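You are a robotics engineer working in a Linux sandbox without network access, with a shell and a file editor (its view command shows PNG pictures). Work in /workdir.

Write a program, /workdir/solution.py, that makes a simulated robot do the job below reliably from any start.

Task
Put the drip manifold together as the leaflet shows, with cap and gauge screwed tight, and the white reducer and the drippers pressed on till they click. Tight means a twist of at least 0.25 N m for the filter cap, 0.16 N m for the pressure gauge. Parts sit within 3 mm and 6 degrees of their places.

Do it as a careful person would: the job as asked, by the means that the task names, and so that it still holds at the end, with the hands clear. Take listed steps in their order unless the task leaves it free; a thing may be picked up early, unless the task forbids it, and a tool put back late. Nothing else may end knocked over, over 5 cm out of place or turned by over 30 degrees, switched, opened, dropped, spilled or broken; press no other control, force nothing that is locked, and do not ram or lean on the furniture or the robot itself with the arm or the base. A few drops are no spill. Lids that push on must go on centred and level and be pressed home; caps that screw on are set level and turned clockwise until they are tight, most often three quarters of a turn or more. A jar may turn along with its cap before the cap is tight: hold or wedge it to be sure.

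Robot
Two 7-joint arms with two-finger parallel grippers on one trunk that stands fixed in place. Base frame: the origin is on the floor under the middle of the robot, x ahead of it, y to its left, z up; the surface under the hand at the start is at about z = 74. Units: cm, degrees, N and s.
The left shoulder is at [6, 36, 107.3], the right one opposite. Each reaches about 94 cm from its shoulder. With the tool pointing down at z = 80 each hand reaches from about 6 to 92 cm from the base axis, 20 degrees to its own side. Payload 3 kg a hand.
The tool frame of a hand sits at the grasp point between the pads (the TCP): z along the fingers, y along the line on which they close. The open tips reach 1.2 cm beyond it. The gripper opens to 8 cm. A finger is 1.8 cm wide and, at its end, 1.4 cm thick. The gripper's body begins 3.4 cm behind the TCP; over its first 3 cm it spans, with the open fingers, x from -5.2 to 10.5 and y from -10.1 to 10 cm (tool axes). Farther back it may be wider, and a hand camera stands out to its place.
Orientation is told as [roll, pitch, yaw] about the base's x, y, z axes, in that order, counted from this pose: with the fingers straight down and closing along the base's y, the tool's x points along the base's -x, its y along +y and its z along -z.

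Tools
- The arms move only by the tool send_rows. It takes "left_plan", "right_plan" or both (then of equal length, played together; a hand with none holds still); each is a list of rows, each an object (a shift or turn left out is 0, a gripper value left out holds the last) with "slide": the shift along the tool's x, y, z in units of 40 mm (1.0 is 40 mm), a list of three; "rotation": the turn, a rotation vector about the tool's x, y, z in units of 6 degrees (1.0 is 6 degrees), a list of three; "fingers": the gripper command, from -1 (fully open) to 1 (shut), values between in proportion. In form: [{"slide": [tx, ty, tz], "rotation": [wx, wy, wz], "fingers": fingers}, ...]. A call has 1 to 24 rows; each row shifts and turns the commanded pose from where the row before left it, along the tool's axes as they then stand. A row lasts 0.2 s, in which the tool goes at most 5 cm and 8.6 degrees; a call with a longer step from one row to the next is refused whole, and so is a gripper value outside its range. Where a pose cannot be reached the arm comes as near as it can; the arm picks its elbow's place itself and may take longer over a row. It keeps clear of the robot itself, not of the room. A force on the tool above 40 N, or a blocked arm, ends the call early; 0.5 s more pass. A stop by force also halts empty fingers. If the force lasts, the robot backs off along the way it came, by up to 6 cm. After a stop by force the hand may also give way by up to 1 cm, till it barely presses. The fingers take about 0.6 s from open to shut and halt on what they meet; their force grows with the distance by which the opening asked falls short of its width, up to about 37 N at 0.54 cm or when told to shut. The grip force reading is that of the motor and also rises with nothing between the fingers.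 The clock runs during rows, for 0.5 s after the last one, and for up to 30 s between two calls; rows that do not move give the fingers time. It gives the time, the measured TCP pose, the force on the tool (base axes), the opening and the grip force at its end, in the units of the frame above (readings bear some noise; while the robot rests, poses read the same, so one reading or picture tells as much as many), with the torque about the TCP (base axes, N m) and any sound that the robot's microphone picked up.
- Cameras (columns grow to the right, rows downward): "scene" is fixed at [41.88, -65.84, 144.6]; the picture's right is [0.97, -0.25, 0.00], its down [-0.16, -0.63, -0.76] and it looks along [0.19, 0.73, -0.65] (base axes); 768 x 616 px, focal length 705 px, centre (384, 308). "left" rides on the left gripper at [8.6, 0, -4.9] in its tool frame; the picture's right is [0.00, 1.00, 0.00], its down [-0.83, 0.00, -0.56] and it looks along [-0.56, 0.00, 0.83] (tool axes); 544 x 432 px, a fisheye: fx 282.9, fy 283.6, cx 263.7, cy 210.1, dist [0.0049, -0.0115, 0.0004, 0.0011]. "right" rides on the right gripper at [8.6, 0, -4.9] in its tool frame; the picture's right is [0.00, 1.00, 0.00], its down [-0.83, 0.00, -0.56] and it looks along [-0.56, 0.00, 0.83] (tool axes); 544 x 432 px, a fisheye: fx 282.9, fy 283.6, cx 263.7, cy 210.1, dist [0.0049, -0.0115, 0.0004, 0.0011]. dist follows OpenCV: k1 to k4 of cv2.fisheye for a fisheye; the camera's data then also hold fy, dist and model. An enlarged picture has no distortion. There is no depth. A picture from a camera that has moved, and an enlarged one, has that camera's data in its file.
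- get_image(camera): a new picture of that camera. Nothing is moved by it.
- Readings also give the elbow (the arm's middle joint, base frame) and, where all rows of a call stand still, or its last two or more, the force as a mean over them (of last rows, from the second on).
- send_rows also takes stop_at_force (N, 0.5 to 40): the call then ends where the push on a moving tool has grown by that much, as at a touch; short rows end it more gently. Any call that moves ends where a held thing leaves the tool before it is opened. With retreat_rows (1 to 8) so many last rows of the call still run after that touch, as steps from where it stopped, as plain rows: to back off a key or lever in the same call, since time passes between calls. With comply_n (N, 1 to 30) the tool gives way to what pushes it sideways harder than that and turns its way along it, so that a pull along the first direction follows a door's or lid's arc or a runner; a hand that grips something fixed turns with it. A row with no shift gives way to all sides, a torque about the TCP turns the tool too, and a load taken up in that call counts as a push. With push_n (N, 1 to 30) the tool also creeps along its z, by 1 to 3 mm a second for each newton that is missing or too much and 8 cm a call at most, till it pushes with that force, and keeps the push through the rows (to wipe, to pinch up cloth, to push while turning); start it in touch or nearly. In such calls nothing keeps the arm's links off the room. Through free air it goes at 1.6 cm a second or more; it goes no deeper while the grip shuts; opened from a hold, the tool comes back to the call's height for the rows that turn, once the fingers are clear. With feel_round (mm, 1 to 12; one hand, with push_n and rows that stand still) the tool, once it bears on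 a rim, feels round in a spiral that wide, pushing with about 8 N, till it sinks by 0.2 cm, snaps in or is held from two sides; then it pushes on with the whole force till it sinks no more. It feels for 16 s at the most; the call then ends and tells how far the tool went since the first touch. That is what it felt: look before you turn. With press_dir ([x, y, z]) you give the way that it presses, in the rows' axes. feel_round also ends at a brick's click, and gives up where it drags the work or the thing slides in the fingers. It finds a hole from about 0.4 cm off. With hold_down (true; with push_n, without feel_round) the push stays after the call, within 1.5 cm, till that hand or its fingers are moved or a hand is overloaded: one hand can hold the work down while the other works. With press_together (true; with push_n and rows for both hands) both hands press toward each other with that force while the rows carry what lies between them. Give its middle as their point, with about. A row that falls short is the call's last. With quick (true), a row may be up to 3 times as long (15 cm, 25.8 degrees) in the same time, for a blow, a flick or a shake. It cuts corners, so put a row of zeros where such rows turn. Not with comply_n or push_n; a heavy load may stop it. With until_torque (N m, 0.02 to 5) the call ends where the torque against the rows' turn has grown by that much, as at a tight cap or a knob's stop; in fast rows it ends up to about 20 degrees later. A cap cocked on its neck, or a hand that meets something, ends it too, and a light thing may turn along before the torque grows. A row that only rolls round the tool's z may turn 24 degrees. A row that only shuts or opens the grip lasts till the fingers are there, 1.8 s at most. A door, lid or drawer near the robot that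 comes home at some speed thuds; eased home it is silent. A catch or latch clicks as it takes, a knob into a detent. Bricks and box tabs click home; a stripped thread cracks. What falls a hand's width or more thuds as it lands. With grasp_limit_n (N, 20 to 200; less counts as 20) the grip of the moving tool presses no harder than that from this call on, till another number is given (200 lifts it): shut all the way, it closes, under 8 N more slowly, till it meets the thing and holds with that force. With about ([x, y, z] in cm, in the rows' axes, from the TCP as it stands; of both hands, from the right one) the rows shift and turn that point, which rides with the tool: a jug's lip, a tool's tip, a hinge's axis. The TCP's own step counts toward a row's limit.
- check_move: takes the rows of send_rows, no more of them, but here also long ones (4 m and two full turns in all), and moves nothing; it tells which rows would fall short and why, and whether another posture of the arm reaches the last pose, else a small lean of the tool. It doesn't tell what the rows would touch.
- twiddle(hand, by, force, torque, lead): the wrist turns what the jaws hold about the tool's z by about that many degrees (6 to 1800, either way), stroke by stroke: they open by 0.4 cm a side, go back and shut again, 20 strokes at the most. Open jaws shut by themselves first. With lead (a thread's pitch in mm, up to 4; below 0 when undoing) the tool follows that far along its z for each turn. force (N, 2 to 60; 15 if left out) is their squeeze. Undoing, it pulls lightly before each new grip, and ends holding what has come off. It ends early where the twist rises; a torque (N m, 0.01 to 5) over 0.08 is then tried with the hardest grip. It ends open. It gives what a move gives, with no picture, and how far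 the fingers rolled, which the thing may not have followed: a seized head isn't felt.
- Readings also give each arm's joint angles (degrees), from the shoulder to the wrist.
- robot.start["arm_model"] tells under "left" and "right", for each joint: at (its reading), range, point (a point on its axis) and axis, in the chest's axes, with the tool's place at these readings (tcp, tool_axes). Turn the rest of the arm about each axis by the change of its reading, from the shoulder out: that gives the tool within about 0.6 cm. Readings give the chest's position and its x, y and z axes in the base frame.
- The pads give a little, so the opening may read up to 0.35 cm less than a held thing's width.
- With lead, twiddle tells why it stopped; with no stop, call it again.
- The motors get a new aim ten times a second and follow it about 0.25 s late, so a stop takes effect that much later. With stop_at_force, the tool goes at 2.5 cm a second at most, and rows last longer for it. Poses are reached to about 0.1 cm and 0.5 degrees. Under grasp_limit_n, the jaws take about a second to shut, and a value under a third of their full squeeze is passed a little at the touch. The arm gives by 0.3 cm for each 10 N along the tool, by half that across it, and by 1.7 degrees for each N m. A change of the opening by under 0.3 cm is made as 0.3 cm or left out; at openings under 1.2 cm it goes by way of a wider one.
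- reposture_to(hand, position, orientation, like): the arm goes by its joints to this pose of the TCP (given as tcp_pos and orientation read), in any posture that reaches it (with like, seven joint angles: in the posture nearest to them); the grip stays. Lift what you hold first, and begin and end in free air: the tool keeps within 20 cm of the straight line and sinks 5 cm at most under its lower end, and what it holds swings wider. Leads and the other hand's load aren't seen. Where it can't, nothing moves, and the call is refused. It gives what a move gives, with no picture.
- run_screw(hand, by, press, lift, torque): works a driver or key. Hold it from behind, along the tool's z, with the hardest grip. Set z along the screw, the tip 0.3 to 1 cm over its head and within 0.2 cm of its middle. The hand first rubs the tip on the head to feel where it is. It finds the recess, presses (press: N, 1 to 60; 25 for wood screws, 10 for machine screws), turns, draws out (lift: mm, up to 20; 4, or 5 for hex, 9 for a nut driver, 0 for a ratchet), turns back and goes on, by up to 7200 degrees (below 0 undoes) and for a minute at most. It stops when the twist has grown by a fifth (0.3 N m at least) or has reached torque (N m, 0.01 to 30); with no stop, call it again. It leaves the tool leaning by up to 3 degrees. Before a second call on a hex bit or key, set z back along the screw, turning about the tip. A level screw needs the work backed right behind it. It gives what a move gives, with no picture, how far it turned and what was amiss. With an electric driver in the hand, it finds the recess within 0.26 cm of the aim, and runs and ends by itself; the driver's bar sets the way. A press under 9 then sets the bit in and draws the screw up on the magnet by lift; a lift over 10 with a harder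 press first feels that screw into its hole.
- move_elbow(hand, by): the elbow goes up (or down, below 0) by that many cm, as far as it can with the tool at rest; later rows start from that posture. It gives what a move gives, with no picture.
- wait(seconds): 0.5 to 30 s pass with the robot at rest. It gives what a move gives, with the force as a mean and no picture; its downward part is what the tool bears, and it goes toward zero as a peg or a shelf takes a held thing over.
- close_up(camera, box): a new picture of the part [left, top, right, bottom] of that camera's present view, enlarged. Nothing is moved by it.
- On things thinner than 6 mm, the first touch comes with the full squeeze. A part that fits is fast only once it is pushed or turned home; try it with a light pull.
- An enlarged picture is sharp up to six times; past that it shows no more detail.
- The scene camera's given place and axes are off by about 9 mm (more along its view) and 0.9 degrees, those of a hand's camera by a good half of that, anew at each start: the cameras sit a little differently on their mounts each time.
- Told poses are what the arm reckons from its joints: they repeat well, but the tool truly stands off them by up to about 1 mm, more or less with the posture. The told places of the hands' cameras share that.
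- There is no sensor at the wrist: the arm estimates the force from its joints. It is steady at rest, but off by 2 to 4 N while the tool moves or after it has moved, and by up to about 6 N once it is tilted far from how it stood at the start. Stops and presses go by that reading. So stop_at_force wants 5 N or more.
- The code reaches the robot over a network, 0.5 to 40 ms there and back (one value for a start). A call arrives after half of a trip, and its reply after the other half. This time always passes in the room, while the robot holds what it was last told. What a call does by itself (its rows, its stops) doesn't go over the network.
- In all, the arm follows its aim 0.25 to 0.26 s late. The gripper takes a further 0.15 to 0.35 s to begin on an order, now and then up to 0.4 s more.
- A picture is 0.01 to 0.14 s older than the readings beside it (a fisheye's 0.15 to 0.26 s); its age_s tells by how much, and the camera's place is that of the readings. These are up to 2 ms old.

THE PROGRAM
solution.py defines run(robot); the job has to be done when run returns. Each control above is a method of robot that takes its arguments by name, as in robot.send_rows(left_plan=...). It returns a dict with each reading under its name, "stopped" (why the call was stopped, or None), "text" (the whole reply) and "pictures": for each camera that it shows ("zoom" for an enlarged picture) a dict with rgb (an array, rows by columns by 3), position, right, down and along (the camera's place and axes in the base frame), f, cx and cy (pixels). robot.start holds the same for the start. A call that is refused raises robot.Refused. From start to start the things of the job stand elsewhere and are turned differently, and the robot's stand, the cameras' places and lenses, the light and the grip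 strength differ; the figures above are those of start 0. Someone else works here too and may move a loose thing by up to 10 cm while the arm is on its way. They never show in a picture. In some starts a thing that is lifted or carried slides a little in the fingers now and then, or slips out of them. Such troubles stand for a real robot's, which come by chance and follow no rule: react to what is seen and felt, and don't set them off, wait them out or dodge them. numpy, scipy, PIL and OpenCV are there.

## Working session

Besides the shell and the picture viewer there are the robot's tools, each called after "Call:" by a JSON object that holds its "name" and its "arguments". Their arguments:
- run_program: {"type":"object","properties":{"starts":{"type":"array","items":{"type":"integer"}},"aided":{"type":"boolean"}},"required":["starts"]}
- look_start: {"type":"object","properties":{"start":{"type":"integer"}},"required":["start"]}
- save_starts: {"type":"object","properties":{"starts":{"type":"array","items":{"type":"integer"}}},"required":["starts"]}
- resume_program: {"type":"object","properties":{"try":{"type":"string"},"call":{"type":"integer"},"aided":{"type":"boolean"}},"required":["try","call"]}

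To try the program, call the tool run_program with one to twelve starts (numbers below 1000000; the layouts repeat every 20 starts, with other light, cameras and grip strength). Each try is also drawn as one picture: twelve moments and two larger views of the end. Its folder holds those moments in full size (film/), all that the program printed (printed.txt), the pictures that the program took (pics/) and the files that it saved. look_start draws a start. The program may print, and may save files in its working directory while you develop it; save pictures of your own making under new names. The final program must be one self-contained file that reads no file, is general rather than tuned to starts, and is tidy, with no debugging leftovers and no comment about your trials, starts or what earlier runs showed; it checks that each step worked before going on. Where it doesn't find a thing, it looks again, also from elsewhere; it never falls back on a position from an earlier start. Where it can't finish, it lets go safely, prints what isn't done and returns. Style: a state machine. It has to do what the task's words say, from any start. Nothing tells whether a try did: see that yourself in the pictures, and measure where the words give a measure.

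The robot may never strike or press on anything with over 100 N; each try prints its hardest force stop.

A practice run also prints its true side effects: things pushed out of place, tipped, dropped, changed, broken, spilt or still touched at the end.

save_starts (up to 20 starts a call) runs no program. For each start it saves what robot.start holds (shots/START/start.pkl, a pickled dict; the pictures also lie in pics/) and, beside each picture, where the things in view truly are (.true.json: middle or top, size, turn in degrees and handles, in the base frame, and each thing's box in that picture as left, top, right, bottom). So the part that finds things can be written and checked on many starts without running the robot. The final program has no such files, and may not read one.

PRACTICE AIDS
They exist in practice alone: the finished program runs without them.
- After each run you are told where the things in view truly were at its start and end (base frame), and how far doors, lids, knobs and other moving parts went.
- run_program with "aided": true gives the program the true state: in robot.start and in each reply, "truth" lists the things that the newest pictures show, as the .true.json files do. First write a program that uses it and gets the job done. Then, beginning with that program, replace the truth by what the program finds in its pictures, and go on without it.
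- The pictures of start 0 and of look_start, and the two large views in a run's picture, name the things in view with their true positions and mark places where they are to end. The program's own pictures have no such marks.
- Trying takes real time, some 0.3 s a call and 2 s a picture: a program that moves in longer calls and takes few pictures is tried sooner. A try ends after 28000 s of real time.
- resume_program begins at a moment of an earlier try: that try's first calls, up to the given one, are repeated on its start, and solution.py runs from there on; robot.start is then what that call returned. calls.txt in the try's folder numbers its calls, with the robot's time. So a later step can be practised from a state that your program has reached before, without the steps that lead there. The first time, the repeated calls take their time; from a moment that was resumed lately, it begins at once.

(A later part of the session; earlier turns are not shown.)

```bash
cd /workdir && cat src/40_manifold.py src/50_things.py
```

```text
# ---------------------------------------------------------------- the manifold and the cameras' mounts

SOCKET_TOP = 5.9
SOCKETS = np.array([(x, y, SOCKET_TOP) for x in (2.2, -2.2) for y in (4.2, 0.0, -4.2)])
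STUD_Y, HOUSING_Y, NIPPLE_Y = 9.6, 15.8, 21.8
SOCKET_RIM = Shape([Piece(ring_points(1.0, 0), "light")])
PADS = Shape([Piece(np.vstack([corners((-0.92, 4 * side, -0.495), (0.92, 4.875 * side, 0.865)),
                               corners((-0.585, 4 * side, -0.495), (0.585, 4.875 * side, FINGERTIP))]), "dark")
              for side in (1, -1)])


def level_grid(middle, half, pitch, z):
    xs, ys = (m + np.arange(-round(h / pitch), round(h / pitch) + 1) * pitch for m, h in zip(middle, half))
    return np.stack(np.meshgrid(xs, ys, [z], indexing="ij"), -1)[:, :, 0]


def match_sockets(view, middle, half, yaws, pitch):
    """Where the six light rings show best: (likeness, frame)."""
    grid = level_grid(middle, np.add(half, 6.5), pitch, TABLE + SOCKET_TOP)
    picture = np.clip(view.sample("light", view.project(grid)), -0.5, 3)
    picture[~view.shows(grid.reshape(-1, 3), 0).reshape(picture.shape)] = 1
    patch, best = level_grid((0, 0), (6.5, 6.5), pitch, SOCKET_TOP), (0.0, None)
    for yaw in yaws:
        gap = np.linalg.norm(patch[:, :, None] - SOCKETS @ turn(EZ, yaw).T, axis=-1).min(-1)
        inside = (abs(patch @ turn(EZ, yaw))[..., :2] < (3.5, 5.5)).all(-1)
        pattern = cv2.GaussianBlur(((gap > 0.5) & (gap < 1.0)).astype(np.float32), (0, 0), 0.15 / pitch)
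        likeness = cv2.matchTemplate(picture, pattern, cv2.TM_CCOEFF_NORMED, mask=inside.astype(np.float32))
        likeness[~(abs(likeness) < 1)] = 0
        spot = np.array(np.unravel_index(likeness.argmax(), likeness.shape)) + len(patch) // 2
        if likeness.max() > best[0]:
            best = (float(likeness.max()), flat_frame(*grid[tuple(spot)][:2], TABLE, yaw))
    return best


def yaw_of(frame):
    return heading(frame.R[:, 0])


def socket_marks(view, manifold):
    """The pixels of the sockets' middles in a close view, as (view, socket, pixel)."""
    _, frame = match_sockets(view, manifold.p[:2], (2.5, 2.5), yaw_of(manifold) + np.arange(-3, 4, 1.5), 0.07)
    marks = []
    for socket in SOCKETS if frame else ():
        found = fit(SOCKET_RIM, lambda x, v: v.camera.local(SOCKET_RIM.points * x[2] + frame(socket) + (*x[:2], 0)),
                    (0, 0, 1), (0.3, 0.3, 0.1), [view], (0.3, 0.2, 0.1, 0.06))
        if found.support > 0.75 and found.count > 20 and abs(found.x[2] - 1) < 0.09:
            marks.append((view, socket, view.project(frame(socket) + (*found.x[:2], 0))))
    return marks


def pad_marks(views, mount):
    """The pixels of the open pads' middles in wide views, as (view, place on the tool, pixel)."""
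    def seat(x):
        return mount.inverse() @ Frame(x[:3], turn(CAMERA.axis, x[3]))

    views = [view.screened([]) for view in views]
    found = fit(PADS, lambda x, v: seat(x)(PADS.points), np.zeros(4), (0.3, 0.3, 0.3, 1), views,
                (0.4, 0.3, 0.2, 0.15, 0.1, 0.06))
    if found.support < 0.6:
        return []
    return [(views[0], spot, views[0].pixels(seat(found.x)(spot))) for spot in ((0, 4.4, 0.3), (0, -4.4, 0.3))]


def solve_mount(sockets, pads, manifold):
    """The camera's true seat on the hand and the manifold's frame, with the misfit in cm."""
    views = list({id(view): view for view, _, _ in sockets}.values())
    first = np.r_[np.zeros(6), manifold.p[:2], TABLE, yaw_of(manifold), np.zeros(3 * len(views))]
    spread = np.r_[0.6, 0.6, 0.6, 0.6, 0.6, 0.6, 5, 5, 0.06, 10, np.full(3 * len(views), 0.05)]

    def misses(x):
        mount, frame = CAMERA @ Frame(x[:3], spin(x[3:6])), flat_frame(*x[6:10])
        cameras = [(view.tool @ mount).moved(shift) for view, shift in zip(views, x[10:].reshape(-1, 3))]
        gaps = [(view.pixels(cameras[views.index(view)].local(frame(spot))) - pixel) / view.f * 25
                for view, spot, pixel in sockets]
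        gaps += [(view.pixels(mount.local(spot)) - pixel) / view.f * 10 for view, spot, pixel in pads]
        return np.r_[np.ravel(gaps) / 0.01, (x - first) / spread]

    result = least_squares(misses, first)
    x = result.x
    return CAMERA @ Frame(x[:3], spin(x[3:6])), flat_frame(*x[6:10]), 0.01 * np.std(result.fun[:-len(first)])


def colour_gain(view):
    """Gains that give the table its usual colour."""
    grid = level_grid((55, view.camera.p[1]), (18, 25), 1.0, TABLE).reshape(-1, 3)
    u, v = view.project(grid[view.shows(grid)]).astype(int).T
    return np.clip(TABLE_COLOUR / np.median(view.rgb[v, u], axis=0), 0.6, 1.6)


# ---------------------------------------------------------------- the things on the table, and finding them

WORK_AREA = ((64.0, 0.0), (40.0, 64.0))
SURE = 0.67
LEDGES = (0.85, 2.0, 4.3, 5.9)
BOSS_TOP = 2.38
Rest = namedtuple("Rest", "height rise colour top radius off ways", defaults=[1.5, 2])
Grips = namedtuple("Grips", "hold handle waist")


class Kind:
    """A round part: its sections as (colour, profile), where it is gripped, and the ways in which it can rest.

    The grips are places on the axis: hold, to fit it; handle, to pass it on; waist, to move it while it lies.
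    A rest tells the height of the middle and how far the axis rises (degrees), and of the patch by which the
    part is spotted the colour, the height, the radius, how far off the middle it may be, and how many ways round
    it leaves open. The part may have come to one of its tumbles by a fall, or to one of its props, against an edge.
    """

    def __init__(self, name, sections, grips, rests, tumbles=(), props=(), bore=0.0):
        self.name, self.grips, self.bore = name, grips, bore
        self.rests, self.tumbles, self.props = list(rests), list(tumbles), list(props)
        pieces = [Piece(lathe(profile), colour) for colour, profile in sections]
        self.shape = Shape(pieces)
        self.shaded = Shape([Piece(points, "any" if colour in (None, "white") else colour) for points, colour in pieces])
        self.drums = [(max(r for r, _ in profile), profile[0][1], profile[-1][1]) for _, profile in sections]
        self.cores = {}
        for (colour, _), (radius, low, high) in zip(sections, self.drums):
            for z in (0.8 * low + 0.2 * high, 0.2 * low + 0.8 * high):
                self.cores.setdefault(colour, []).extend(ring_points(0.55 * radius + 0.45 * bore, z, count=6))
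        self.skin = np.vstack([ring_points(radius, z, count=24) for radius, low, high in self.drums
                               for z in np.linspace(low, high, math.ceil((high - low) / 0.45) + 1)])
        self.ends = self.drums[0][1], self.drums[-1][2]

    def shape_at(self, frame):
        return self.shape

    def solids(self, frame):
        return [Cylinder(frame, *drum) for drum in self.drums]

    def box(self, frame, margin):
        return frame(corners(self.skin.min(0) - margin, self.skin.max(0) + margin))


class Gauge(Kind):
    """Its chrome body mirrors the table: it is told by its dial while it stands, else by its stub and by any edge."""

    def shape_at(self, frame):
        return Shape(self.shape.pieces[-1:]) if frame.axis[2] > 0.9 else self.shaded


def dripper_kind(colour):
    profiles = [[(0.31, -1.93), (0.39, -1.78), (0.39, -0.65)], [(1.0, -0.65), (1.0, 0.66), (0.87, 0.78)],
                [(0.25, 0.78), (0.25, 1.44)], [(0.33, 1.44), (0.215, 1.95)]]
    return Kind(colour + " dripper", [(colour, profile) for profile in profiles], Grips(0.68, -1.72, 0.05),
                [Rest(1.0, 0, colour, 1.1, 0.9)], props=[Rest(1.1, rise, colour, 1.2, 0.9) for rise in (22, -22)])


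RED, GREEN, YELLOW = map(dripper_kind, ("red", "green", "yellow"))
FILTER = Kind("filter", [("blue", [(1.29, -3.0), (1.35, -2.94), (1.35, -2.28)]), (None, [(1.28, -2.28), (1.28, 2.25)]),
                         ("blue", [(1.35, 2.25), (1.35, 2.85), (1.2, 3.0)])], Grips(2.7, -1.0, 0.0),
              [Rest(3.01, 90, "blue", 5.8, 1.1)], [Rest(1.35, 0, "blue", 1.7, 0.6, 3.0)],
              [Rest(1.9, 13, "blue", 2.0, 0.6, 3.0)])
SEAL = Kind("seal", [("red", [(2.475, -0.22), (2.475, 0.22)])], Grips(0.8, 0.25, None),
            [Rest(2.22, 90, "red", 2.3, 2.45), Rest(0.22, 90, "red", 0.3, 2.45)],
            props=[Rest(0.75, 76, "red", 0.8, 2.4), *(Rest(z, 63, "red", z, 2.3) for z in (1.3, 1.95))], bore=1.92)
CAP = Kind("cap", [("blue", [(2.5, -1.94), (2.5, 1.44), (2.12, 1.94)])], Grips(0.7, -1.75, 0.0),
           [Rest(1.94, 90, "blue", 3.0, 2.0)], [Rest(1.94, -90, "blue", 3.0, 2.0), Rest(2.5, 0, "blue", 3.0, 1.7)])
GAUGE = Gauge("gauge", [("yellow", [(0.95, -1.6), (1.0, -1.55), (1.0, -0.04)]),
                        (None, [(2.05, -0.04), (2.1, 0.01), (2.1, 1.4), (2.02, 1.58)]),
                        ("white", [(2.0, 1.46), (1.92, 1.56)])], Grips(1.0, -1.35, 0.7),
              [Rest(1.6, 90, "white", 3.15, 1.6)],
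              [Rest(1.56, -90, "yellow", 2.9, 0.8), Rest(2.1, 0, "yellow", 2.6, 0.7, 1.5, 9),
               Rest(1.69, 36, "yellow", 1.0, 0.5, 2.1, 9)])
REDUCER = Kind("reducer", [("white", [(1.6, -3.5), (1.6, -1.15)]), ("white", [(1.4, -1.15), (1.4, 1.11), (1.1, 1.51)]),
                           ("yellow", [(0.76, 1.51), (0.76, 3.1), (0.62, 3.54)])], Grips(0.6, -2.4, -0.1),
               [Rest(1.45, -2.5, "white", 1.7, 1.3)], [Rest(3.5, 90, "white", 3.0, 1.2)],
               [Rest(1.8, rise, "white", 2.0, 1.3) for rise in (12, -15)])


def manifold_solids(frame):
    drums = [(x, y, 1.0, SOCKET_TOP) for x, y, _ in SOCKETS]
    drums += [(0, STUD_Y, 1.2, 5.4), (0, STUD_Y, 0.5, 6.3), (0, HOUSING_Y, 2.45, 6.45), (0, HOUSING_Y, 1.8, 8.1),
              (0, NIPPLE_Y, 1.6, 5.0), (0, NIPPLE_Y, 0.75, 6.9)]
    return [Box(frame, (-5, -7.2, 0), (5, 24.8, 1.0)), Box(frame, (-3.8, -6.1, 0), (3.8, 6.1, 4.3)),
            Box(frame, (-1.4, 6, 0), (1.4, NIPPLE_Y, 4.0)),
            *(Cylinder(frame.slid((x, y, 0)), radius, 0, top) for x, y, radius, top in drums)]


class Slab:
    """A box of one colour that stands on the table, told by the face that shows: rack, stand or leaflet."""

    def __init__(self, name, colour, face, half, depth, area):
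        self.name, self.colour, self.face, self.area = name, colour, face, area
        self.low, self.high = (-half[0], -half[1], -depth), (*half, 0)
        self.shape = Shape([Piece(face(corners(self.low, self.high)), colour)])
        self.inner, self.outer = (face(self.border(np.add(half, grow))) for grow in (-1.0, 1.2))

    @staticmethod
    def border(half):
        along = np.linspace(-0.85, 0.85, 6)
        return np.array([spot for t in along for side in (1, -1) for spot in ((t, side, 0), (side, t, 0))]) * (*half, 0)

    def solid(self, frame):
        return Box(frame @ self.face, self.low, self.high)

    def find(self, views, manifold):
        """Its frame, looked for in its area round the manifold, or None."""
        places = manifold(level_grid(*self.area, 1.0, 0).reshape(-1, 3))
        best, guess = 0.1, None
        for yaw in yaw_of(manifold) + np.arange(-16, 17, 4):
            points = places[:, None] + np.vstack([self.inner, self.outer]) @ turn(EZ, yaw).T
            total, weight = 0, 1e-3
            for view in views:
                uv = view.project(points)
                seen = ((uv > 0) & (uv < view.size)).all(-1)
                total, weight = total + seen * np.clip(view.sample(self.colour, uv) - 0.4, 0, 1), weight + seen
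            inner, outer = np.split(total / weight, 2, axis=1)
            score = (inner - outer).mean(1)
            if score.max() > best:
                best, guess = score.max(), flat_frame(*places[score.argmax()], yaw)
        return guess and self.refit(guess, views, (2.0, 1.4, 1.0, 0.6, 0.4, 0.3))

    def refit(self, guess, views, reaches):
        def frame(x):
            return guess @ flat_frame(x[0], x[1], 0, x[2])

        return frame(fit(self.shape, lambda x, view: view.camera.local(frame(x)(self.shape.points)), np.zeros(3),
                         np.array([1, 1, 3]) * reaches[0], views, reaches).x)


RACK = Slab("rack", "warm", Frame((0, 0, 2.0)), (4.5, 7.8), 2.0, ((-4, -24), (12, 12)))
STAND = Slab("seal's stand", "warm", Frame((0, 0, 0.7)), (3.0, 6.2), 0.7, ((-12, 32), (12, 14)))
LEAFLET = Slab("leaflet", "white", Frame((7.5, 0, 13.2), turn(EY, -60)), (15.0, 21.0), 0.3, ((16, 8), (11, 22)))


def layer(views, grid, colour):
    """What most views show of a colour on a level grid: from -1 to 1, and -1 where none sees."""
    stack = []
    for view in views:
        coarse = grid[2::4, 2::4]
        seen = view.shows(coarse.reshape(-1, 3)).reshape(coarse.shape[:2]).astype(np.uint8)
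        if seen.any():
            values = np.clip(2 * view.sample(colour, view.project(grid)) - 1.8, -1, 1)
            stack.append(np.where(cv2.resize(seen, grid.shape[1::-1], interpolation=cv2.INTER_NEAREST), values, 9))
    stack = np.sort(stack + [np.full(grid.shape[:2], 9.0)], axis=0)
    count = (stack < 9).sum(0)[None]
    middle = sum(np.take_along_axis(stack, k, 0)[0] for k in (np.maximum(count - 1, 0) // 2, count // 2)) / 2
    return np.where(count[0] > 0, middle, -1).astype(np.float32)


def spots_of(kind, rest, views, area):
    """Places where a patch of the part's colour shows at the height of this rest, the clearest first."""
    pitch = 0.3
    grid = level_grid(*area, pitch, TABLE + rest.top)
    radii = np.linalg.norm(level_grid((0, 0), (rest.radius + 2.4,) * 2, pitch, 0), axis=-1)
    colour = layer(views, grid, rest.colour)
    inside, around = (cv2.filter2D(colour, -1, (mask / mask.sum()).astype(np.float32), borderType=cv2.BORDER_REPLICATE)
                      for mask in ((radii <= rest.radius) & (radii >= kind.bore), radii > rest.radius + 1.8))
    score = cv2.GaussianBlur(inside - np.maximum(around + 0.5, 0), (0, 0), 0.6)
    peaks = (score >= cv2.dilate(score, np.ones((9, 9)))) & (score > -0.3)
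    spots = []
    for spot in grid[peaks][np.argsort(-score[peaks])][:300]:
        if all(np.linalg.norm(spot - other) > 1.2 for other in spots):
            spots.append(spot)
    return spots


def nearest_views(views, point, count):
    showing = [view for view in views if view.shows(point + corners((-1, -1, 0), (1, 1, 1))).sum() >= 3]
    return sorted(showing, key=lambda view: np.linalg.norm(view.camera.p - point) / view.f[0])[:count]


def locate(shape, guess, views, shifts, turns, reaches):
    """Fit a shape, beginning at a guessed frame: (support, frame).

    shifts (three vectors) and turns (two, in degrees) tell which ways and how far the guess may be off.
    """
    def frame(x):
        return Frame(guess.p + x[:3] @ shifts, spin(x[3:] @ turns) @ guess.R)

    found = fit(shape, lambda x, view: view.camera.local(frame(x)(shape.points)), np.zeros(5), np.ones(5),
                views, reaches)
    return found.support, frame(found.x)


def locate_resting(kind, guess, views, slip, reaches, give=1.0):
    """Fit a part that rests on something; give scales how far its height and its rise may change."""
    level = unit(np.cross(EZ, guess.axis) + 1e-6 * EX)
    sideways, rising, height = (25 * slip, 4 * give, 0.12 * give) if abs(guess.axis[2]) < 0.99 else (0.1, 0.1, 0.03)
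    turns = np.array([sideways * np.cross(guess.axis, level), rising * level])
    return locate(kind.shape_at(guess), guess, views, np.diag([slip, slip, height]), turns, reaches)


def colour_met(kind, frames, views, paint):
    """For each frame, given as places and axes: how well the views show the part's colour there."""
    places, axes = frames
    points = np.stack([places[:, None] + np.array(kind.cores[paint]) @ R.T for R in axes])
    points = points.reshape(-1, len(kind.cores[paint]), 3)
    score = sum(np.clip(view.sample(paint, view.project(points)), 0, 1.3).mean(1) for view in views)
    return score.reshape(len(axes), len(places)) / len(views)


def resting_guesses(kind, rest, spot, views):
    """The frames near a spot in which the part's colour is best met, in each of the ways round that it leaves open."""
    places = level_grid(spot[:2], (rest.off,) * 2, 0.3, TABLE + rest.height).reshape(-1, 3)
    axes = [turn(EZ, yaw) @ turn(EY, 90 - rest.rise) for yaw in (range(0, 360, 10) if abs(rest.rise) < 90 else [0])]
    score = colour_met(kind, (places, axes), views, rest.colour)
    first = score.max(1).argmax()
    return [Frame(places[score[i] >= score[i].max() - 0.02].mean(0), axes[i])
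            for i in {(first + way * len(axes) // rest.ways) % len(axes) for way in range(rest.ways)}]


def find_parts(kind, fallen, views, fixed, area):
    """What looks like a part of this kind, resting in the area; a fallen one may rest anyhow, and on anything."""
    rests = [(0.0, rest) for rest in kind.rests]
    if fallen:
        rests += [(0.0, rest) for rest in kind.tumbles + kind.props]
        rests += itertools.product(LEDGES, kind.rests[-1:] + kind.tumbles)
    parts = []
    for ledge, rest in rests:
        rest = rest._replace(height=rest.height + ledge, top=rest.top + ledge)
        spots = [spot for spot in spots_of(kind, rest, views, area) if room(spot, fixed) > 0.25
                 and (not ledge or room((*spot[:2], TABLE + ledge), fixed) < 0.1 + kind.bore)]
        for spot in spots[:4 if ledge else 10]:
            near = nearest_views(views, spot, 4)
            for guess in resting_guesses(kind, rest, spot, near) if near else ():
                support, frame = locate_resting(kind, guess, near, 0.6, (0.6, 0.4, 0.3, 0.2, 0.15))
                if support > SURE and room(frame(kind.skin), fixed) > -0.5:
                    parts.append(Part(kind, frame, support - 0.04 * (rest not in kind.rests)))
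    return parts


def find_in_hand(holder, view):
    """Where a held part is, in the tool's frame: it may have slid along the pads and turned between them.

    In the other hand's view it may seem off across the pads as well, as each arm has its own reckoning.
    """
    kind, tool, expected = holder.load.kind, holder.pose, holder.pose @ holder.held
    guesses = [expected]
    paint = "yellow" if kind is REDUCER else kind.rests[0].colour
    if paint != "white":
        places = expected.p + level_grid((0, 0), (1.2, 1.2), 0.15, 0).reshape(-1, 3) @ tool.R.T[[0, 2, 1]]
        axes = [turn(tool.R[:, 1], degrees) @ expected.R for degrees in range(-30, 31, 6)]
        score = colour_met(kind, (places, axes), [view], paint)
        for i in {2, 5, 8, score.max(1).argmax()}:
            guesses.append(Frame(places[score[i] >= score[i].max() - 0.02].mean(0), axes[i]))
    else:
        guesses += [expected.moved(tool.R @ (x, 0, z)) for x in (-0.5, 0, 0.5) for z in (-0.5, 0, 0.5) if x or z]
    aside, skew = (0.04, 1) if view.hand is holder else (0.25, 3)
    shifts = tool.R.T * np.array([[0.4], [aside], [0.4]])
    turns = np.array([8 * tool.R[:, 1], skew * unit(np.cross(tool.R[:, 1], expected.axis) + 1e-6 * EX)])
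    fits = [locate(kind.shaded, guess, [view], shifts, turns, (0.4, 0.3, 0.2, 0.1, 0.06, 0.04)) for guess in guesses]
    log('  in hand fits', [round(float(s), 2) for s, f in fits])  #DEV
    support, frame = max([(fits[0][0] + 0.03, fits[0][1])] + fits[1:], key=lambda f: f[0])
    return support, tool.inverse() @ frame


def find_on_seat(kind, home, views):
    """Where a part is that should be at home, and may have stuck on the way down: (support, frame)."""
    guesses = [home, home.moved(0.6 * EZ)]
    if kind is SEAL:
        guesses += [home.moved(rise * EZ) for rise in (1.7, 3.6)]
        for yaw, (rise, tilt, shift) in itertools.product(range(0, 360, 45), ((0.9, 22, 0.3), (2.5, 35, 0.4))):
            high = turn(EZ, yaw) @ EX
            guesses.append(Frame(home.p + rise * EZ - shift * high, turn(np.cross(high, EZ), tilt)))
    slip, lean = (0.15, 6) if kind is SEAL else (0.05, 2)
    fits = [locate(kind.shaded, guess, views, np.diag([slip, slip, 0.3]), lean * np.array([EX, EY]),
                   (0.4, 0.3, 0.2, 0.1, 0.06, 0.04)) for guess in guesses]
    return max([(fits[0][0] + 0.03, fits[0][1])] + fits[1:], key=lambda found: found[0])


class Part:
    """A part at a frame; support tells how well the last pictures bore it out, and is 0 if they didn't show it."""

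    def __init__(self, kind, frame, support=0.0):
        self.kind, self.frame, self.support = kind, frame, support

    def solids(self):
        return self.kind.solids(self.frame)

    def overlaps(self, other):
        gap = np.linalg.norm(self.frame.p - other.frame.p)
        return gap < 1.8 or gap < 5 and min(room(self.frame.p, other.solids()), room(other.frame.p, self.solids())) < 0.5


class Bench:
    """What is known to be on the table."""

    def __init__(self, needed):
        self.needed = Counter(needed)
        self.manifold, self.slabs = None, {}
        self.loose, self.fitted = [], []
        self.fallen, self.astray = set(), False

    def fixed(self):
        solids = manifold_solids(self.manifold) + [slab.solid(frame) for slab, frame in self.slabs.items()]
        if LEAFLET in self.slabs:
            solids.append(Box(self.slabs[LEAFLET] @ LEAFLET.face, (-15, -21, -18), (15, 21, 0)))
        return solids + [solid for part in self.fitted for solid in part.solids()]

    def solids(self, but=None):
        solids = self.fixed() + [solid for part in self.loose if part is not but for solid in part.solids()]
        if STAND in self.slabs:
            post, peg = (self.slabs[STAND].slid((0, y, 0)) for y in (3.2, -4.4))
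            solids += [Cylinder(post, 2.2, 0, 2.0), Cylinder(post, 1.85, 0, BOSS_TOP), Cylinder(peg, 0.4, 0, 1.7)]
        return solids

    def of_kind(self, kind):
        return [part for part in self.loose if part.kind is kind]

    def find_slabs(self, views):
        views = [view.screened(view.screens + manifold_solids(self.manifold)) for view in views]
        found = {slab: slab.find(views, self.manifold) for slab in (RACK, STAND, LEAFLET)}
        self.slabs.update({slab: frame for slab, frame in found.items() if frame})

    def refit_rack(self, view):
        if RACK in self.slabs and np.linalg.norm(self.slabs[RACK].p - view.camera.p) < 35:
            view = view.screened(view.screens + manifold_solids(self.manifold))
            self.slabs[RACK] = RACK.refit(self.slabs[RACK], [view], (0.3, 0.25, 0.2, 0.15))

    def find_loose(self, views, area=WORK_AREA):
        """Take the parts that the views show in the area; others stay where they were, unless found elsewhere."""
        fixed = self.fixed()
        views = [view.screened(view.screens + fixed) for view in views]
        missing = self.needed - Counter(part.kind for part in self.fitted)
        claims = [(part.support, part) for kind in missing
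                  for part in find_parts(kind, kind in self.fallen, views, fixed, area)]
        for part in self.loose:
            missed = (abs(part.frame.p[:2] - area[0]) < area[1]).all() and nearest_views(views, part.frame.p, 1)
            claims.append((0.0 if missed else 0.8, Part(part.kind, part.frame)))
        self.loose = []
        for _, part in sorted(claims, key=lambda claim: -claim[0]):
            if len(self.of_kind(part.kind)) < missing[part.kind] and not any(map(part.overlaps, self.loose)):
                self.loose.append(part)
                if part.support: log('  found', part.kind.name, '%.2f' % part.support, part.frame.p, part.frame.axis)  #DEV
```

```bash
cd /workdir && cat src/60_plan.py
```

```text
# ---------------------------------------------------------------- the leaflet's steps, and planning

State = enum.Enum("State", "SURVEY CALIBRATE MAP SEARCH CHOOSE LOOK PICK SET_DOWN HAND_OVER BRING "
                           "LET_GO LAY TAMP SCREW UNSCREW PRESS CHECK REGRIP RECOVER FINISH DONE")

# place: of the fitted part's middle, in the manifold's frame; entry and touch: the heights above it at which
# the part is still free and at which it first bears; then: the state that fastens it; torque: what is tight.
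Step = namedtuple("Step", "kind place entry touch then torque", defaults=[0.0])
STEPS = [Step(FILTER, (0, HOUSING_Y, 7.0), 4.6, 0.0, State.LET_GO),
         Step(SEAL, (0, HOUSING_Y, 6.65), 4.6, 3.7, State.LAY),
         Step(CAP, (0, HOUSING_Y, 8.8), 3.6, 0.6, State.SCREW, 0.25),
         Step(GAUGE, (0, STUD_Y, 7.0), 1.6, 0.6, State.SCREW, 0.16),
         Step(REDUCER, (0, NIPPLE_Y, 8.5), 2.5, 0.17, State.PRESS),
         *(Step(kind, SOCKETS[socket] + 0.65 * EZ, 1.9, 0.2, State.PRESS) for kind, socket in
           ((RED, 0), (RED, 4), (GREEN, 2), (GREEN, 3), (YELLOW, 1), (YELLOW, 5)))]

HOVER = 3.5
APPROACH = 2.5
HOLD_TILTS = (0, -8, -16, -24, 8, 16, 24)
MEETING = (48.0, 0.0)
NARROWEST_V = 83.0
SEAL_WALL = 2.15
GOOD_GRASP, IMPOSSIBLE = 5.0, 60.0
DICE = np.random.default_rng(0)
Seat = namedtuple("Seat", "cost hand tilt yaws")
Grasp = namedtuple("Grasp", "cost hand part pose width span then seat x", defaults=[None, None])


def cheapest(options, judge):
    """The best of (cost, ...) options; judge gives one with its full cost, which is no lower, or None."""
    best = None
    for option in sorted(options, key=lambda option: option[0]):
        if best and option[0] >= best[0]:
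            break
        judged = judge(option)
        if judged and (not best or judged[0] < best[0]):
            best = judged
    return best


def crowding(gap):
    """A cost for having little room."""
    return 1 / min(gap, 0.8) - 1 / 0.8


def usual_hold(kind, tilt):
    """The part's frame in the tool's, when it is held for fitting."""
    if kind is SEAL:
        return Frame((0, SEAL_WALL, kind.grips.hold), aim(0, tilt)).inverse()
    return Frame((0, 0, kind.grips.hold), aim(0, tilt)).inverse()


def tilt_of(held):
    """0 for a part that is held from its outlet end, -90 crosswise, -180 from its inlet end."""
    return (math.degrees(math.atan2(held.axis[0], -held.axis[2])) + 270) % 360 - 270


def seat_pose(hand, step, held, yaw, height):
    """The tool pose that holds the part upright, this high above its place."""
    axes = swing(aim(yaw) @ held.axis, EZ) @ aim(yaw)
    return Frame(hand.manifold(step.place) + height * EZ - axes @ held.p, axes)


def open_width(kind):
    """An opening that frees a fitted part."""
    return 1.6 if kind is SEAL else 2 * max(r for r, low, high in kind.drums if high > kind.grips.hold - 1.2) + 0.8


def holds_for_fitting(hand, kind):
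    return -0.45 < hand.width - (open_width(kind) - 0.8) < 0.3


def plan_seat(hand, step, held, solids):
    """The yaw at which the hand can fit the part; for screwing, the longest clockwise run of yaws."""
    middle = hand.bearing(hand.manifold(step.place)) - 45 * hand.side
    lowest = step.entry if step.then is State.LAY else 0.0
    costs = {}
    for yaw in middle + np.arange(140, -141, -10):
        low, high = (seat_pose(hand, step, held, yaw, height) for height in (lowest, step.entry + APPROACH))
        if hand.reaches(low) and hand.reaches(high):
            gap = hand_room(low, open_width(step.kind), solids, ample=0.8)
            if gap > 0.1:
                costs[yaw] = hand.strain(low) + crowding(gap) + abs(yaw - middle - 30 * hand.side) / 150
    tilt = tilt_of(held)
    if step.then is State.SCREW:
        good = [yaw for yaw in costs if costs[yaw] < 5]
        runs = [[yaw for _, yaw in run] for _, run in
                itertools.groupby(enumerate(good), lambda item: round(item[1] - middle + 10 * item[0]))]
        seats = [Seat(abs(tilt) / 4 + np.mean([costs[yaw] for yaw in run]) + 30 / len(run), hand, tilt, run)
                 for run in runs if len(run) > 4]
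    else:
        seats = [Seat(abs(tilt) / 4 + cost, hand, tilt, [yaw]) for yaw, cost in costs.items()]
    return min(seats, key=lambda seat: seat.cost, default=None)


def plan_seats(hands, step, solids):
    seats = [plan_seat(hand, step, usual_hold(step.kind, tilt), solids) for hand in hands for tilt in HOLD_TILTS]
    return [seat for seat in seats if seat]


def plan_tamping(hand, step, yaw, solids):
    """A pose of the hand on the seated seal, the fingers closing as nearly as can be along this yaw, or None."""
    options = []
    for tilt, flip, swerve in itertools.product(HOLD_TILTS, (90, -90), (0, 15, -15, 30, -30, 50, -50, 75, -75)):
        pose = Frame(hand.manifold(step.place), aim(yaw + flip + swerve, tilt)).slid((0, 0, -FINGERTIP))
        if hand.reaches(pose) and hand.reaches(pose.moved(HOVER * EZ)) and hand_room(pose, 6.6, solids) > 0.2:
            options.append((abs(tilt) / 4 + abs(swerve) / 10 + hand.strain(pose), pose))
    return min(options, key=lambda option: option[0], default=(0, None))[1]


def on_post(part):
    return part.kind is SEAL and part.frame.p[2] > TABLE + 1.9 and abs(part.frame.axis[2]) > 0.97


def fitting_grasps(part, seat):
    """For a part that stands: the hand that fits it takes it as it will hold it there."""
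    if part.frame.axis[2] > 0.97 and not on_post(part):
        hold = usual_hold(part.kind, seat.tilt).inverse()
        for yaw in range(0, 360, 15):
            pose = Frame(part.frame.p, swing(EZ, part.frame.axis) @ turn(EZ, yaw)) @ hold
            yield Grasp(seat.cost, seat.hand, part, pose, 0, 0, State.BRING, seat)


def passing_grasps(part, seat):
    """For a part that lies or stands on its head: the other hand takes it by its inlet end."""
    axis = part.frame.axis
    if part.kind is SEAL or axis[2] > 0.4:
        return
    yaws = range(0, 360, 15) if axis[2] < -0.97 else [heading(axis)]
    for yaw, tilt in itertools.product(yaws, (0, 15, 30, 42) if axis[2] < -0.4 else (0, -12, 12)):
        pose = Frame(part.frame((0, 0, part.kind.grips.handle)), aim(yaw, tilt))
        opening = -seat.tilt - tilt_of(pose.inverse() @ part.frame)
        if opening > NARROWEST_V:
            cost = seat.cost + abs(tilt) / (15 if axis[2] < -0.4 else 5) + abs(opening - 90) / 20
            yield Grasp(cost, seat.hand.other, part, pose, 0, 0, State.HAND_OVER, seat)


def seal_grasps(part, hand):
    """To move the seal: across it while it is on its post, else by its wall."""
    up = swing(EZ, part.frame.axis * np.sign(part.frame.axis[2]))
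    for yaw in range(0, 360, 15):
        out = up @ turn(EZ, yaw) @ EY
        ways = [(0, (0, 0, SEAL.grips.handle), aim(yaw))] if on_post(part) else [
            (abs(tilt) / 8 + 8 * max(0, -out[2]), SEAL_WALL * out + SEAL.grips.hold * EZ, aim(yaw + flip, tilt))
            for flip in (0, 180) for tilt in (0, -15, 15, -28)]
        for cost, offset, axes in ways:
            yield Grasp(cost, hand, part, Frame(part.frame.p + offset, axes), 0, 0, State.SET_DOWN)


def straddle(part, pose):
    """The pose shifted so that the part is midway between the fingers, and the part's width there."""
    q = pose.local(part.frame(part.kind.skin))
    between = q[(abs(q[:, 0]) < 0.95) & (q[:, 2] < 2.5), 1]
    if not len(between):
        return pose, 0.0
    return pose.slid((0, (between.max() + between.min()) / 2, 0)), np.ptp(between)


def off_ground(part, pose, width, clear):
    """The pose drawn back till the fingertips clear what the part rests on."""
    ground = part.frame(part.kind.skin)[:, 2].min()
    ground = ground if ground > TABLE + 0.6 and not on_post(part) else TABLE
    back = max(0, ground + clear - pose(finger_skin(round(width, 1)))[:, 2].min()) / -pose.axis[2]
    return pose.slid((0, 0, -back))


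def judge_grasp(grasp, solids):
    """The grasp with its opening and its full cost; None if it can't be made."""
    hand, part, pose = grasp.hand, grasp.part, grasp.pose
    if hand.overreach(pose) or hand.overreach(pose.moved(HOVER * EZ)):
        return None
    if part.kind is SEAL and not on_post(part):
        span, widths, clear = 0.6, (1.6, 1.25), 0.05
    else:
        (pose, span), clear, solids = straddle(part, pose), 0.14, solids + part.solids()
        widths = [width for width in span + np.array([2.0, 1.3, 0.85, 0.6]) if 1.2 < width < 8]
    judged = []
    for width in widths:
        raised = off_ground(part, pose, width, clear)
        gap = hand_room(raised, width, solids, ample=0.8)
        if gap > 0.1:
            cost = grasp.cost + crowding(gap) + hand.strain(raised) - 0.05 * (width - widths[0])
            judged.append(grasp._replace(cost=cost, pose=raised, width=width, span=span))
    return min(judged, key=lambda grasp: grasp.cost, default=None)


def free_grasp(hand, part, solids, x):
    """Any hold that serves to move the part; its cost is over IMPOSSIBLE if it can't be made.

    x holds the tool's yaw, tilt and lean, its shifts along its x, y and z, and the opening to spare.
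    """
    yaw, tilt, lean, along, aside, back, spare = x
    kind, standing = part.kind, abs(part.frame.axis[2]) > 0.97
    ends = part.frame(np.outer(kind.ends, EZ))
    spot = ends[ends[:, 2].argmax()] - 0.8 * EZ if standing else part.frame((0, 0, kind.grips.waist))
    pose, span = straddle(part, Frame(spot + turn(EZ, yaw) @ (along, 0, 0), aim(yaw, tilt, lean)))
    width = float(np.clip(span + spare + 2 * abs(aside), 1.25, 8))
    pose = off_ground(part, pose.slid((0, aside, -back)), width, 0.14)
    axis = pose.local(np.linspace(*ends, 30))
    edge = abs(axis[:, 0]).min()
    depth = axis[abs(axis[:, 0]) < edge + 0.4, 2].min() + 0.6 * standing
    skew = math.degrees(math.asin(min(1, abs(part.frame.axis @ pose.R[:, 1]))))
    gap = hand_room(pose, width, solids + part.solids(), ample=0.8)
    for closing in (span, (span + width) / 2):
        gap = room(pose(finger_skin(round(closing, 1))), solids, gap)
    cost = (np.interp(skew, (0, 25, 45, 65, 90), (0, 2.5, 5, 5, 2)) + abs(tilt) / 10 + abs(lean) / 4 + abs(along)
            + 1.5 * abs(aside) + 6 * edge + 6 * max(0, depth - 0.5) + crowding(max(gap, 0.1)) + hand.strain(pose))
    excess = np.maximum(0, [4 * (0.1 - gap), 4 * (edge - 0.45), 4 * (depth - 1.15), 0.3 - span,
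                            span + 2 * abs(aside) + 0.3 - width, hand.overreach(pose, 0.6)]).sum()
    cost = IMPOSSIBLE + 100 * excess + cost / 10 if excess else cost
    return Grasp(cost, hand, part, pose, width, span, State.SET_DOWN, x=x)


def plan_move(hands, part, solids, former=None):
    """The best grasp by which to move the part, or None: a plain one or the former one, else one searched for."""
    if part.kind is SEAL:
        return cheapest([grasp for hand in hands for grasp in seal_grasps(part, hand)],
                        lambda grasp: judge_grasp(grasp, solids))
    solids = [solid for solid in solids if solid.distance(part.frame.p) < 20]
    slacks = {hand: hand.slack(Frame(part.frame.p, aim())) for hand in hands}
    hands = [hand for hand in hands if slacks[hand] > min(2, max(slacks.values()) - 3)]
    tried = [free_grasp(hand, part, solids, (yaw, 0, 0, 0, 0, 0, spare)) for hand in hands
             for yaw in heading(part.frame.axis) + np.arange(0, 360, 15) for spare in (1.4, 0.7)]
    enough = GOOD_GRASP
    if former and former.x is not None:
        tried.append(free_grasp(former.hand, part, solids, former.x))
        enough = max(enough, former.cost + 2)
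    best = min(tried, key=lambda grasp: grasp.cost)
    for sector, fair in ((120, 13), (30, 21), (20, IMPOSSIBLE)):
        for hand, twist in itertools.product(hands, range(-195, 165, sector)):
            if best.cost < enough:
                return best
            yaw = hand.bearing(part.frame.p) - 45 * hand.side + twist
            bounds = [(yaw, yaw + sector), (-30, 55), (-22, 22), (-2.3, 2.3), (-3, 3), (0, 1), (0.5, 2)]
            x = differential_evolution(lambda x: free_grasp(hand, part, solids, x).cost, bounds, popsize=7,
                                       maxiter=36, seed=DICE, polish=False, tol=0, recombination=0.9).x
            best = min(best, free_grasp(hand, part, solids, x), key=lambda grasp: grasp.cost)
        enough = max(enough, fair)
    return best if best.cost < IMPOSSIBLE else None


def plan_grasp(hands, parts, seats, bench, detour, former=None):
    """The best way to take one of the parts toward a seat: straight, passed on, or, at a cost, moved first."""
    solids = {part: bench.solids(part) for part in parts}
    options = [grasp for part in parts for seat in seats
               for grasp in (*fitting_grasps(part, seat), *passing_grasps(part, seat)) if grasp.hand in hands]
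    direct = cheapest(options, lambda grasp: judge_grasp(grasp, solids[grasp.part]))
    detour += min((seat.cost for seat in seats), default=0)
    if direct and direct.cost < detour:
        return direct
    moved = min(filter(None, (plan_move(hands, part, solids[part], former) for part in parts)),
                key=lambda grasp: grasp.cost, default=None)
    return direct if not moved or direct and direct.cost < moved.cost + detour else moved


def plan_set_down(hand, axes, width, solids, picker):
    """A pose that sets the load down in the open, turned so that the picker, and best both hands, can take it."""
    kind, held = hand.load.kind, hand.held
    axis = axes @ held.axis
    rise = math.degrees(math.asin(np.clip(axis[2], -1, 1)))
    rises = [rest.rise for rest in kind.rests + kind.tumbles] + [-90] * (kind in (SEAL, FILTER))
    rise = min(rises, key=lambda other: abs(other - rise))
    rested = Frame(R=swing(axis, turn(EZ, heading(axis)) @ turn(EY, -rise) @ EX) @ axes)
    lying = abs(rise) < 80

    def judge(option):
        cost, spot, share, yaw = option
        level = turn(EZ, yaw - heading(axis)) @ blend(Frame(R=axes), rested, share).R
        depth = min((hand.load_skin() @ level.T)[:, 2].min(), (finger_skin(round(width, 1)) @ level.T)[:, 2].min() - 0.08)
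        pose = Frame((*(spot - level @ held.p)[:2], TABLE - depth), level)
        if hand.reaches(pose, 3) and hand_room(pose, width, solids) > 0.5:
            for taker in (hand, hand.other):
                taken = Frame(spot, aim(yaw if lying else taker.bearing(spot)))
                cost += (20 if taker is picker else 2) * (taker.strain(taken) > 1 or not taker.reaches(taken))
            return cost + hand.strain(pose) + gap_between(Frame(R=level), Frame(R=hand.pose.R))[1] / 200, pose

    spots = level_grid((53, 0), (9, 30), 3.0, TABLE + 1).reshape(-1, 3)
    gaps = np.min([solid.distance(spots) for solid in solids], axis=0)
    costs = 2 * np.maximum(0, 10 - gaps) + np.linalg.norm(spots - hand.pose.p, axis=1) / 12
    costs += np.maximum(0, abs(spots[:, 1] - (10 * picker.side if picker else 0)) - 16) / 3
    options = [(costs[i] + 20 * (1 - share) + lying * abs(yaw) / 60, spots[i], share, yaw)
               for i in np.argsort(costs)[:10] if gaps[i] > 4.5
               for share in (1, 0.75, 0.5, 0.25, 0) for yaw in range(-180, 180, 15)]
    best = cheapest(options, judge)


def plan_meeting(giver, tilt, solids):
    """The giver's pose and the taker's axes for passing the load on, the two hands in a V."""
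    kind = giver.load.kind
    half = -(tilt + tilt_of(giver.held)) / 2
    axes = aim(90 * giver.side, -half)
    for z in np.arange(TABLE + 7, TABLE + 30):
        pose = Frame((*MEETING, z), aim(-90 * giver.side, -half))
        taking = Frame((pose @ giver.held)((0, 0, kind.grips.hold)), axes)
        if min(hand_room(pose, 6.0, solids, giver.load_skin()), hand_room(taking, 6.0, solids)) > 2.5:
            break
    return pose, axes


def plan_route(hand, goal, width, solids):
    """Poses that lead clear of the solids to the goal, no higher than need be; None if there is no way."""
    start, load = hand.order, hand.load_skin()
    need = min(2.0 if hand.load else 1.2, min(hand_room(pose, width, solids, load) for pose in (start, goal)) - 0.1)

    def lifted(pose, z, back):
        via = Frame((*pose.p[:2], max(z, pose.p[2])), pose.R)
        inward = unit((hand.shoulder - pose.p) * (1, 1, 0))
        via = via.moved(back * inward)
        return via.moved(inward * np.clip(min(2.0, hand.slack(pose)) - hand.slack(via), 0, 10) * 1.1)

    low = min(start.p[2], goal.p[2])
    ways = [(rise + 1.5 * back + 3 * early, rise, back, early) for rise in (0, 2, 4, 6, 9, 12, 16, 22, 28)
            for back in (0, 6, 14) for early in range(3 if back else 1)]
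    for _, rise, back, early in sorted(ways):
        z = low + rise
        vias = [lifted(start, z, 0), lifted(start, z, back), lifted(goal, z, back), lifted(goal, z, 0), goal]
        vias = vias[:3] + vias[4:] if early == 1 else vias[1:] if early == 2 else vias
        goals = []
        for via in vias:
            if max(gap_between(via, goals[-1] if goals else start)) > 0.3 or via is goal:
                goals.append(via)
        poses = hand.through(goals, 1.5, 7.5)
        if all(hand.reaches(pose, 0.3) or max(gap_between(pose, start)) < 8 for pose in poses[::2]):
            if all(hand_room(pose, width, solids, load, need + 0.1) > need for pose in poses):
                return goals
    return None


def plan_viewpoints(hand, target, points, solids, yaw=None):
    """Poses from which the hand's camera sees the points best, from different sides."""
    bearing, scored = hand.bearing(target), []
    for swerve, tilt, distance in itertools.product(range(-120, 121, 30), (15, 32, 0, -15), (20, 25, 31)):
        pose = facing(target, bearing + swerve, tilt, distance)
        if hand.reaches(pose, 2) and pose.p[2] > TABLE + 9:
            hidden = 1 - in_sight(pose(hand.mount.p), points, solids).mean()
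            turning = abs(wrap(bearing + swerve - (bearing if yaw is None else yaw)))
            scored.append((12 * hidden + abs(tilt - 15) / 20 + distance / 8 + turning / 120 + hand.strain(pose), pose))
    chosen = []
    for _, pose in sorted(scored, key=lambda item: item[0]):
        eye = pose(CAMERA.p)
        if all(np.linalg.norm(eye - other(CAMERA.p)) > 9 for other in chosen) and hand_room(pose, 8.0, solids) > 2:
            chosen.append(pose)
            yield pose
```

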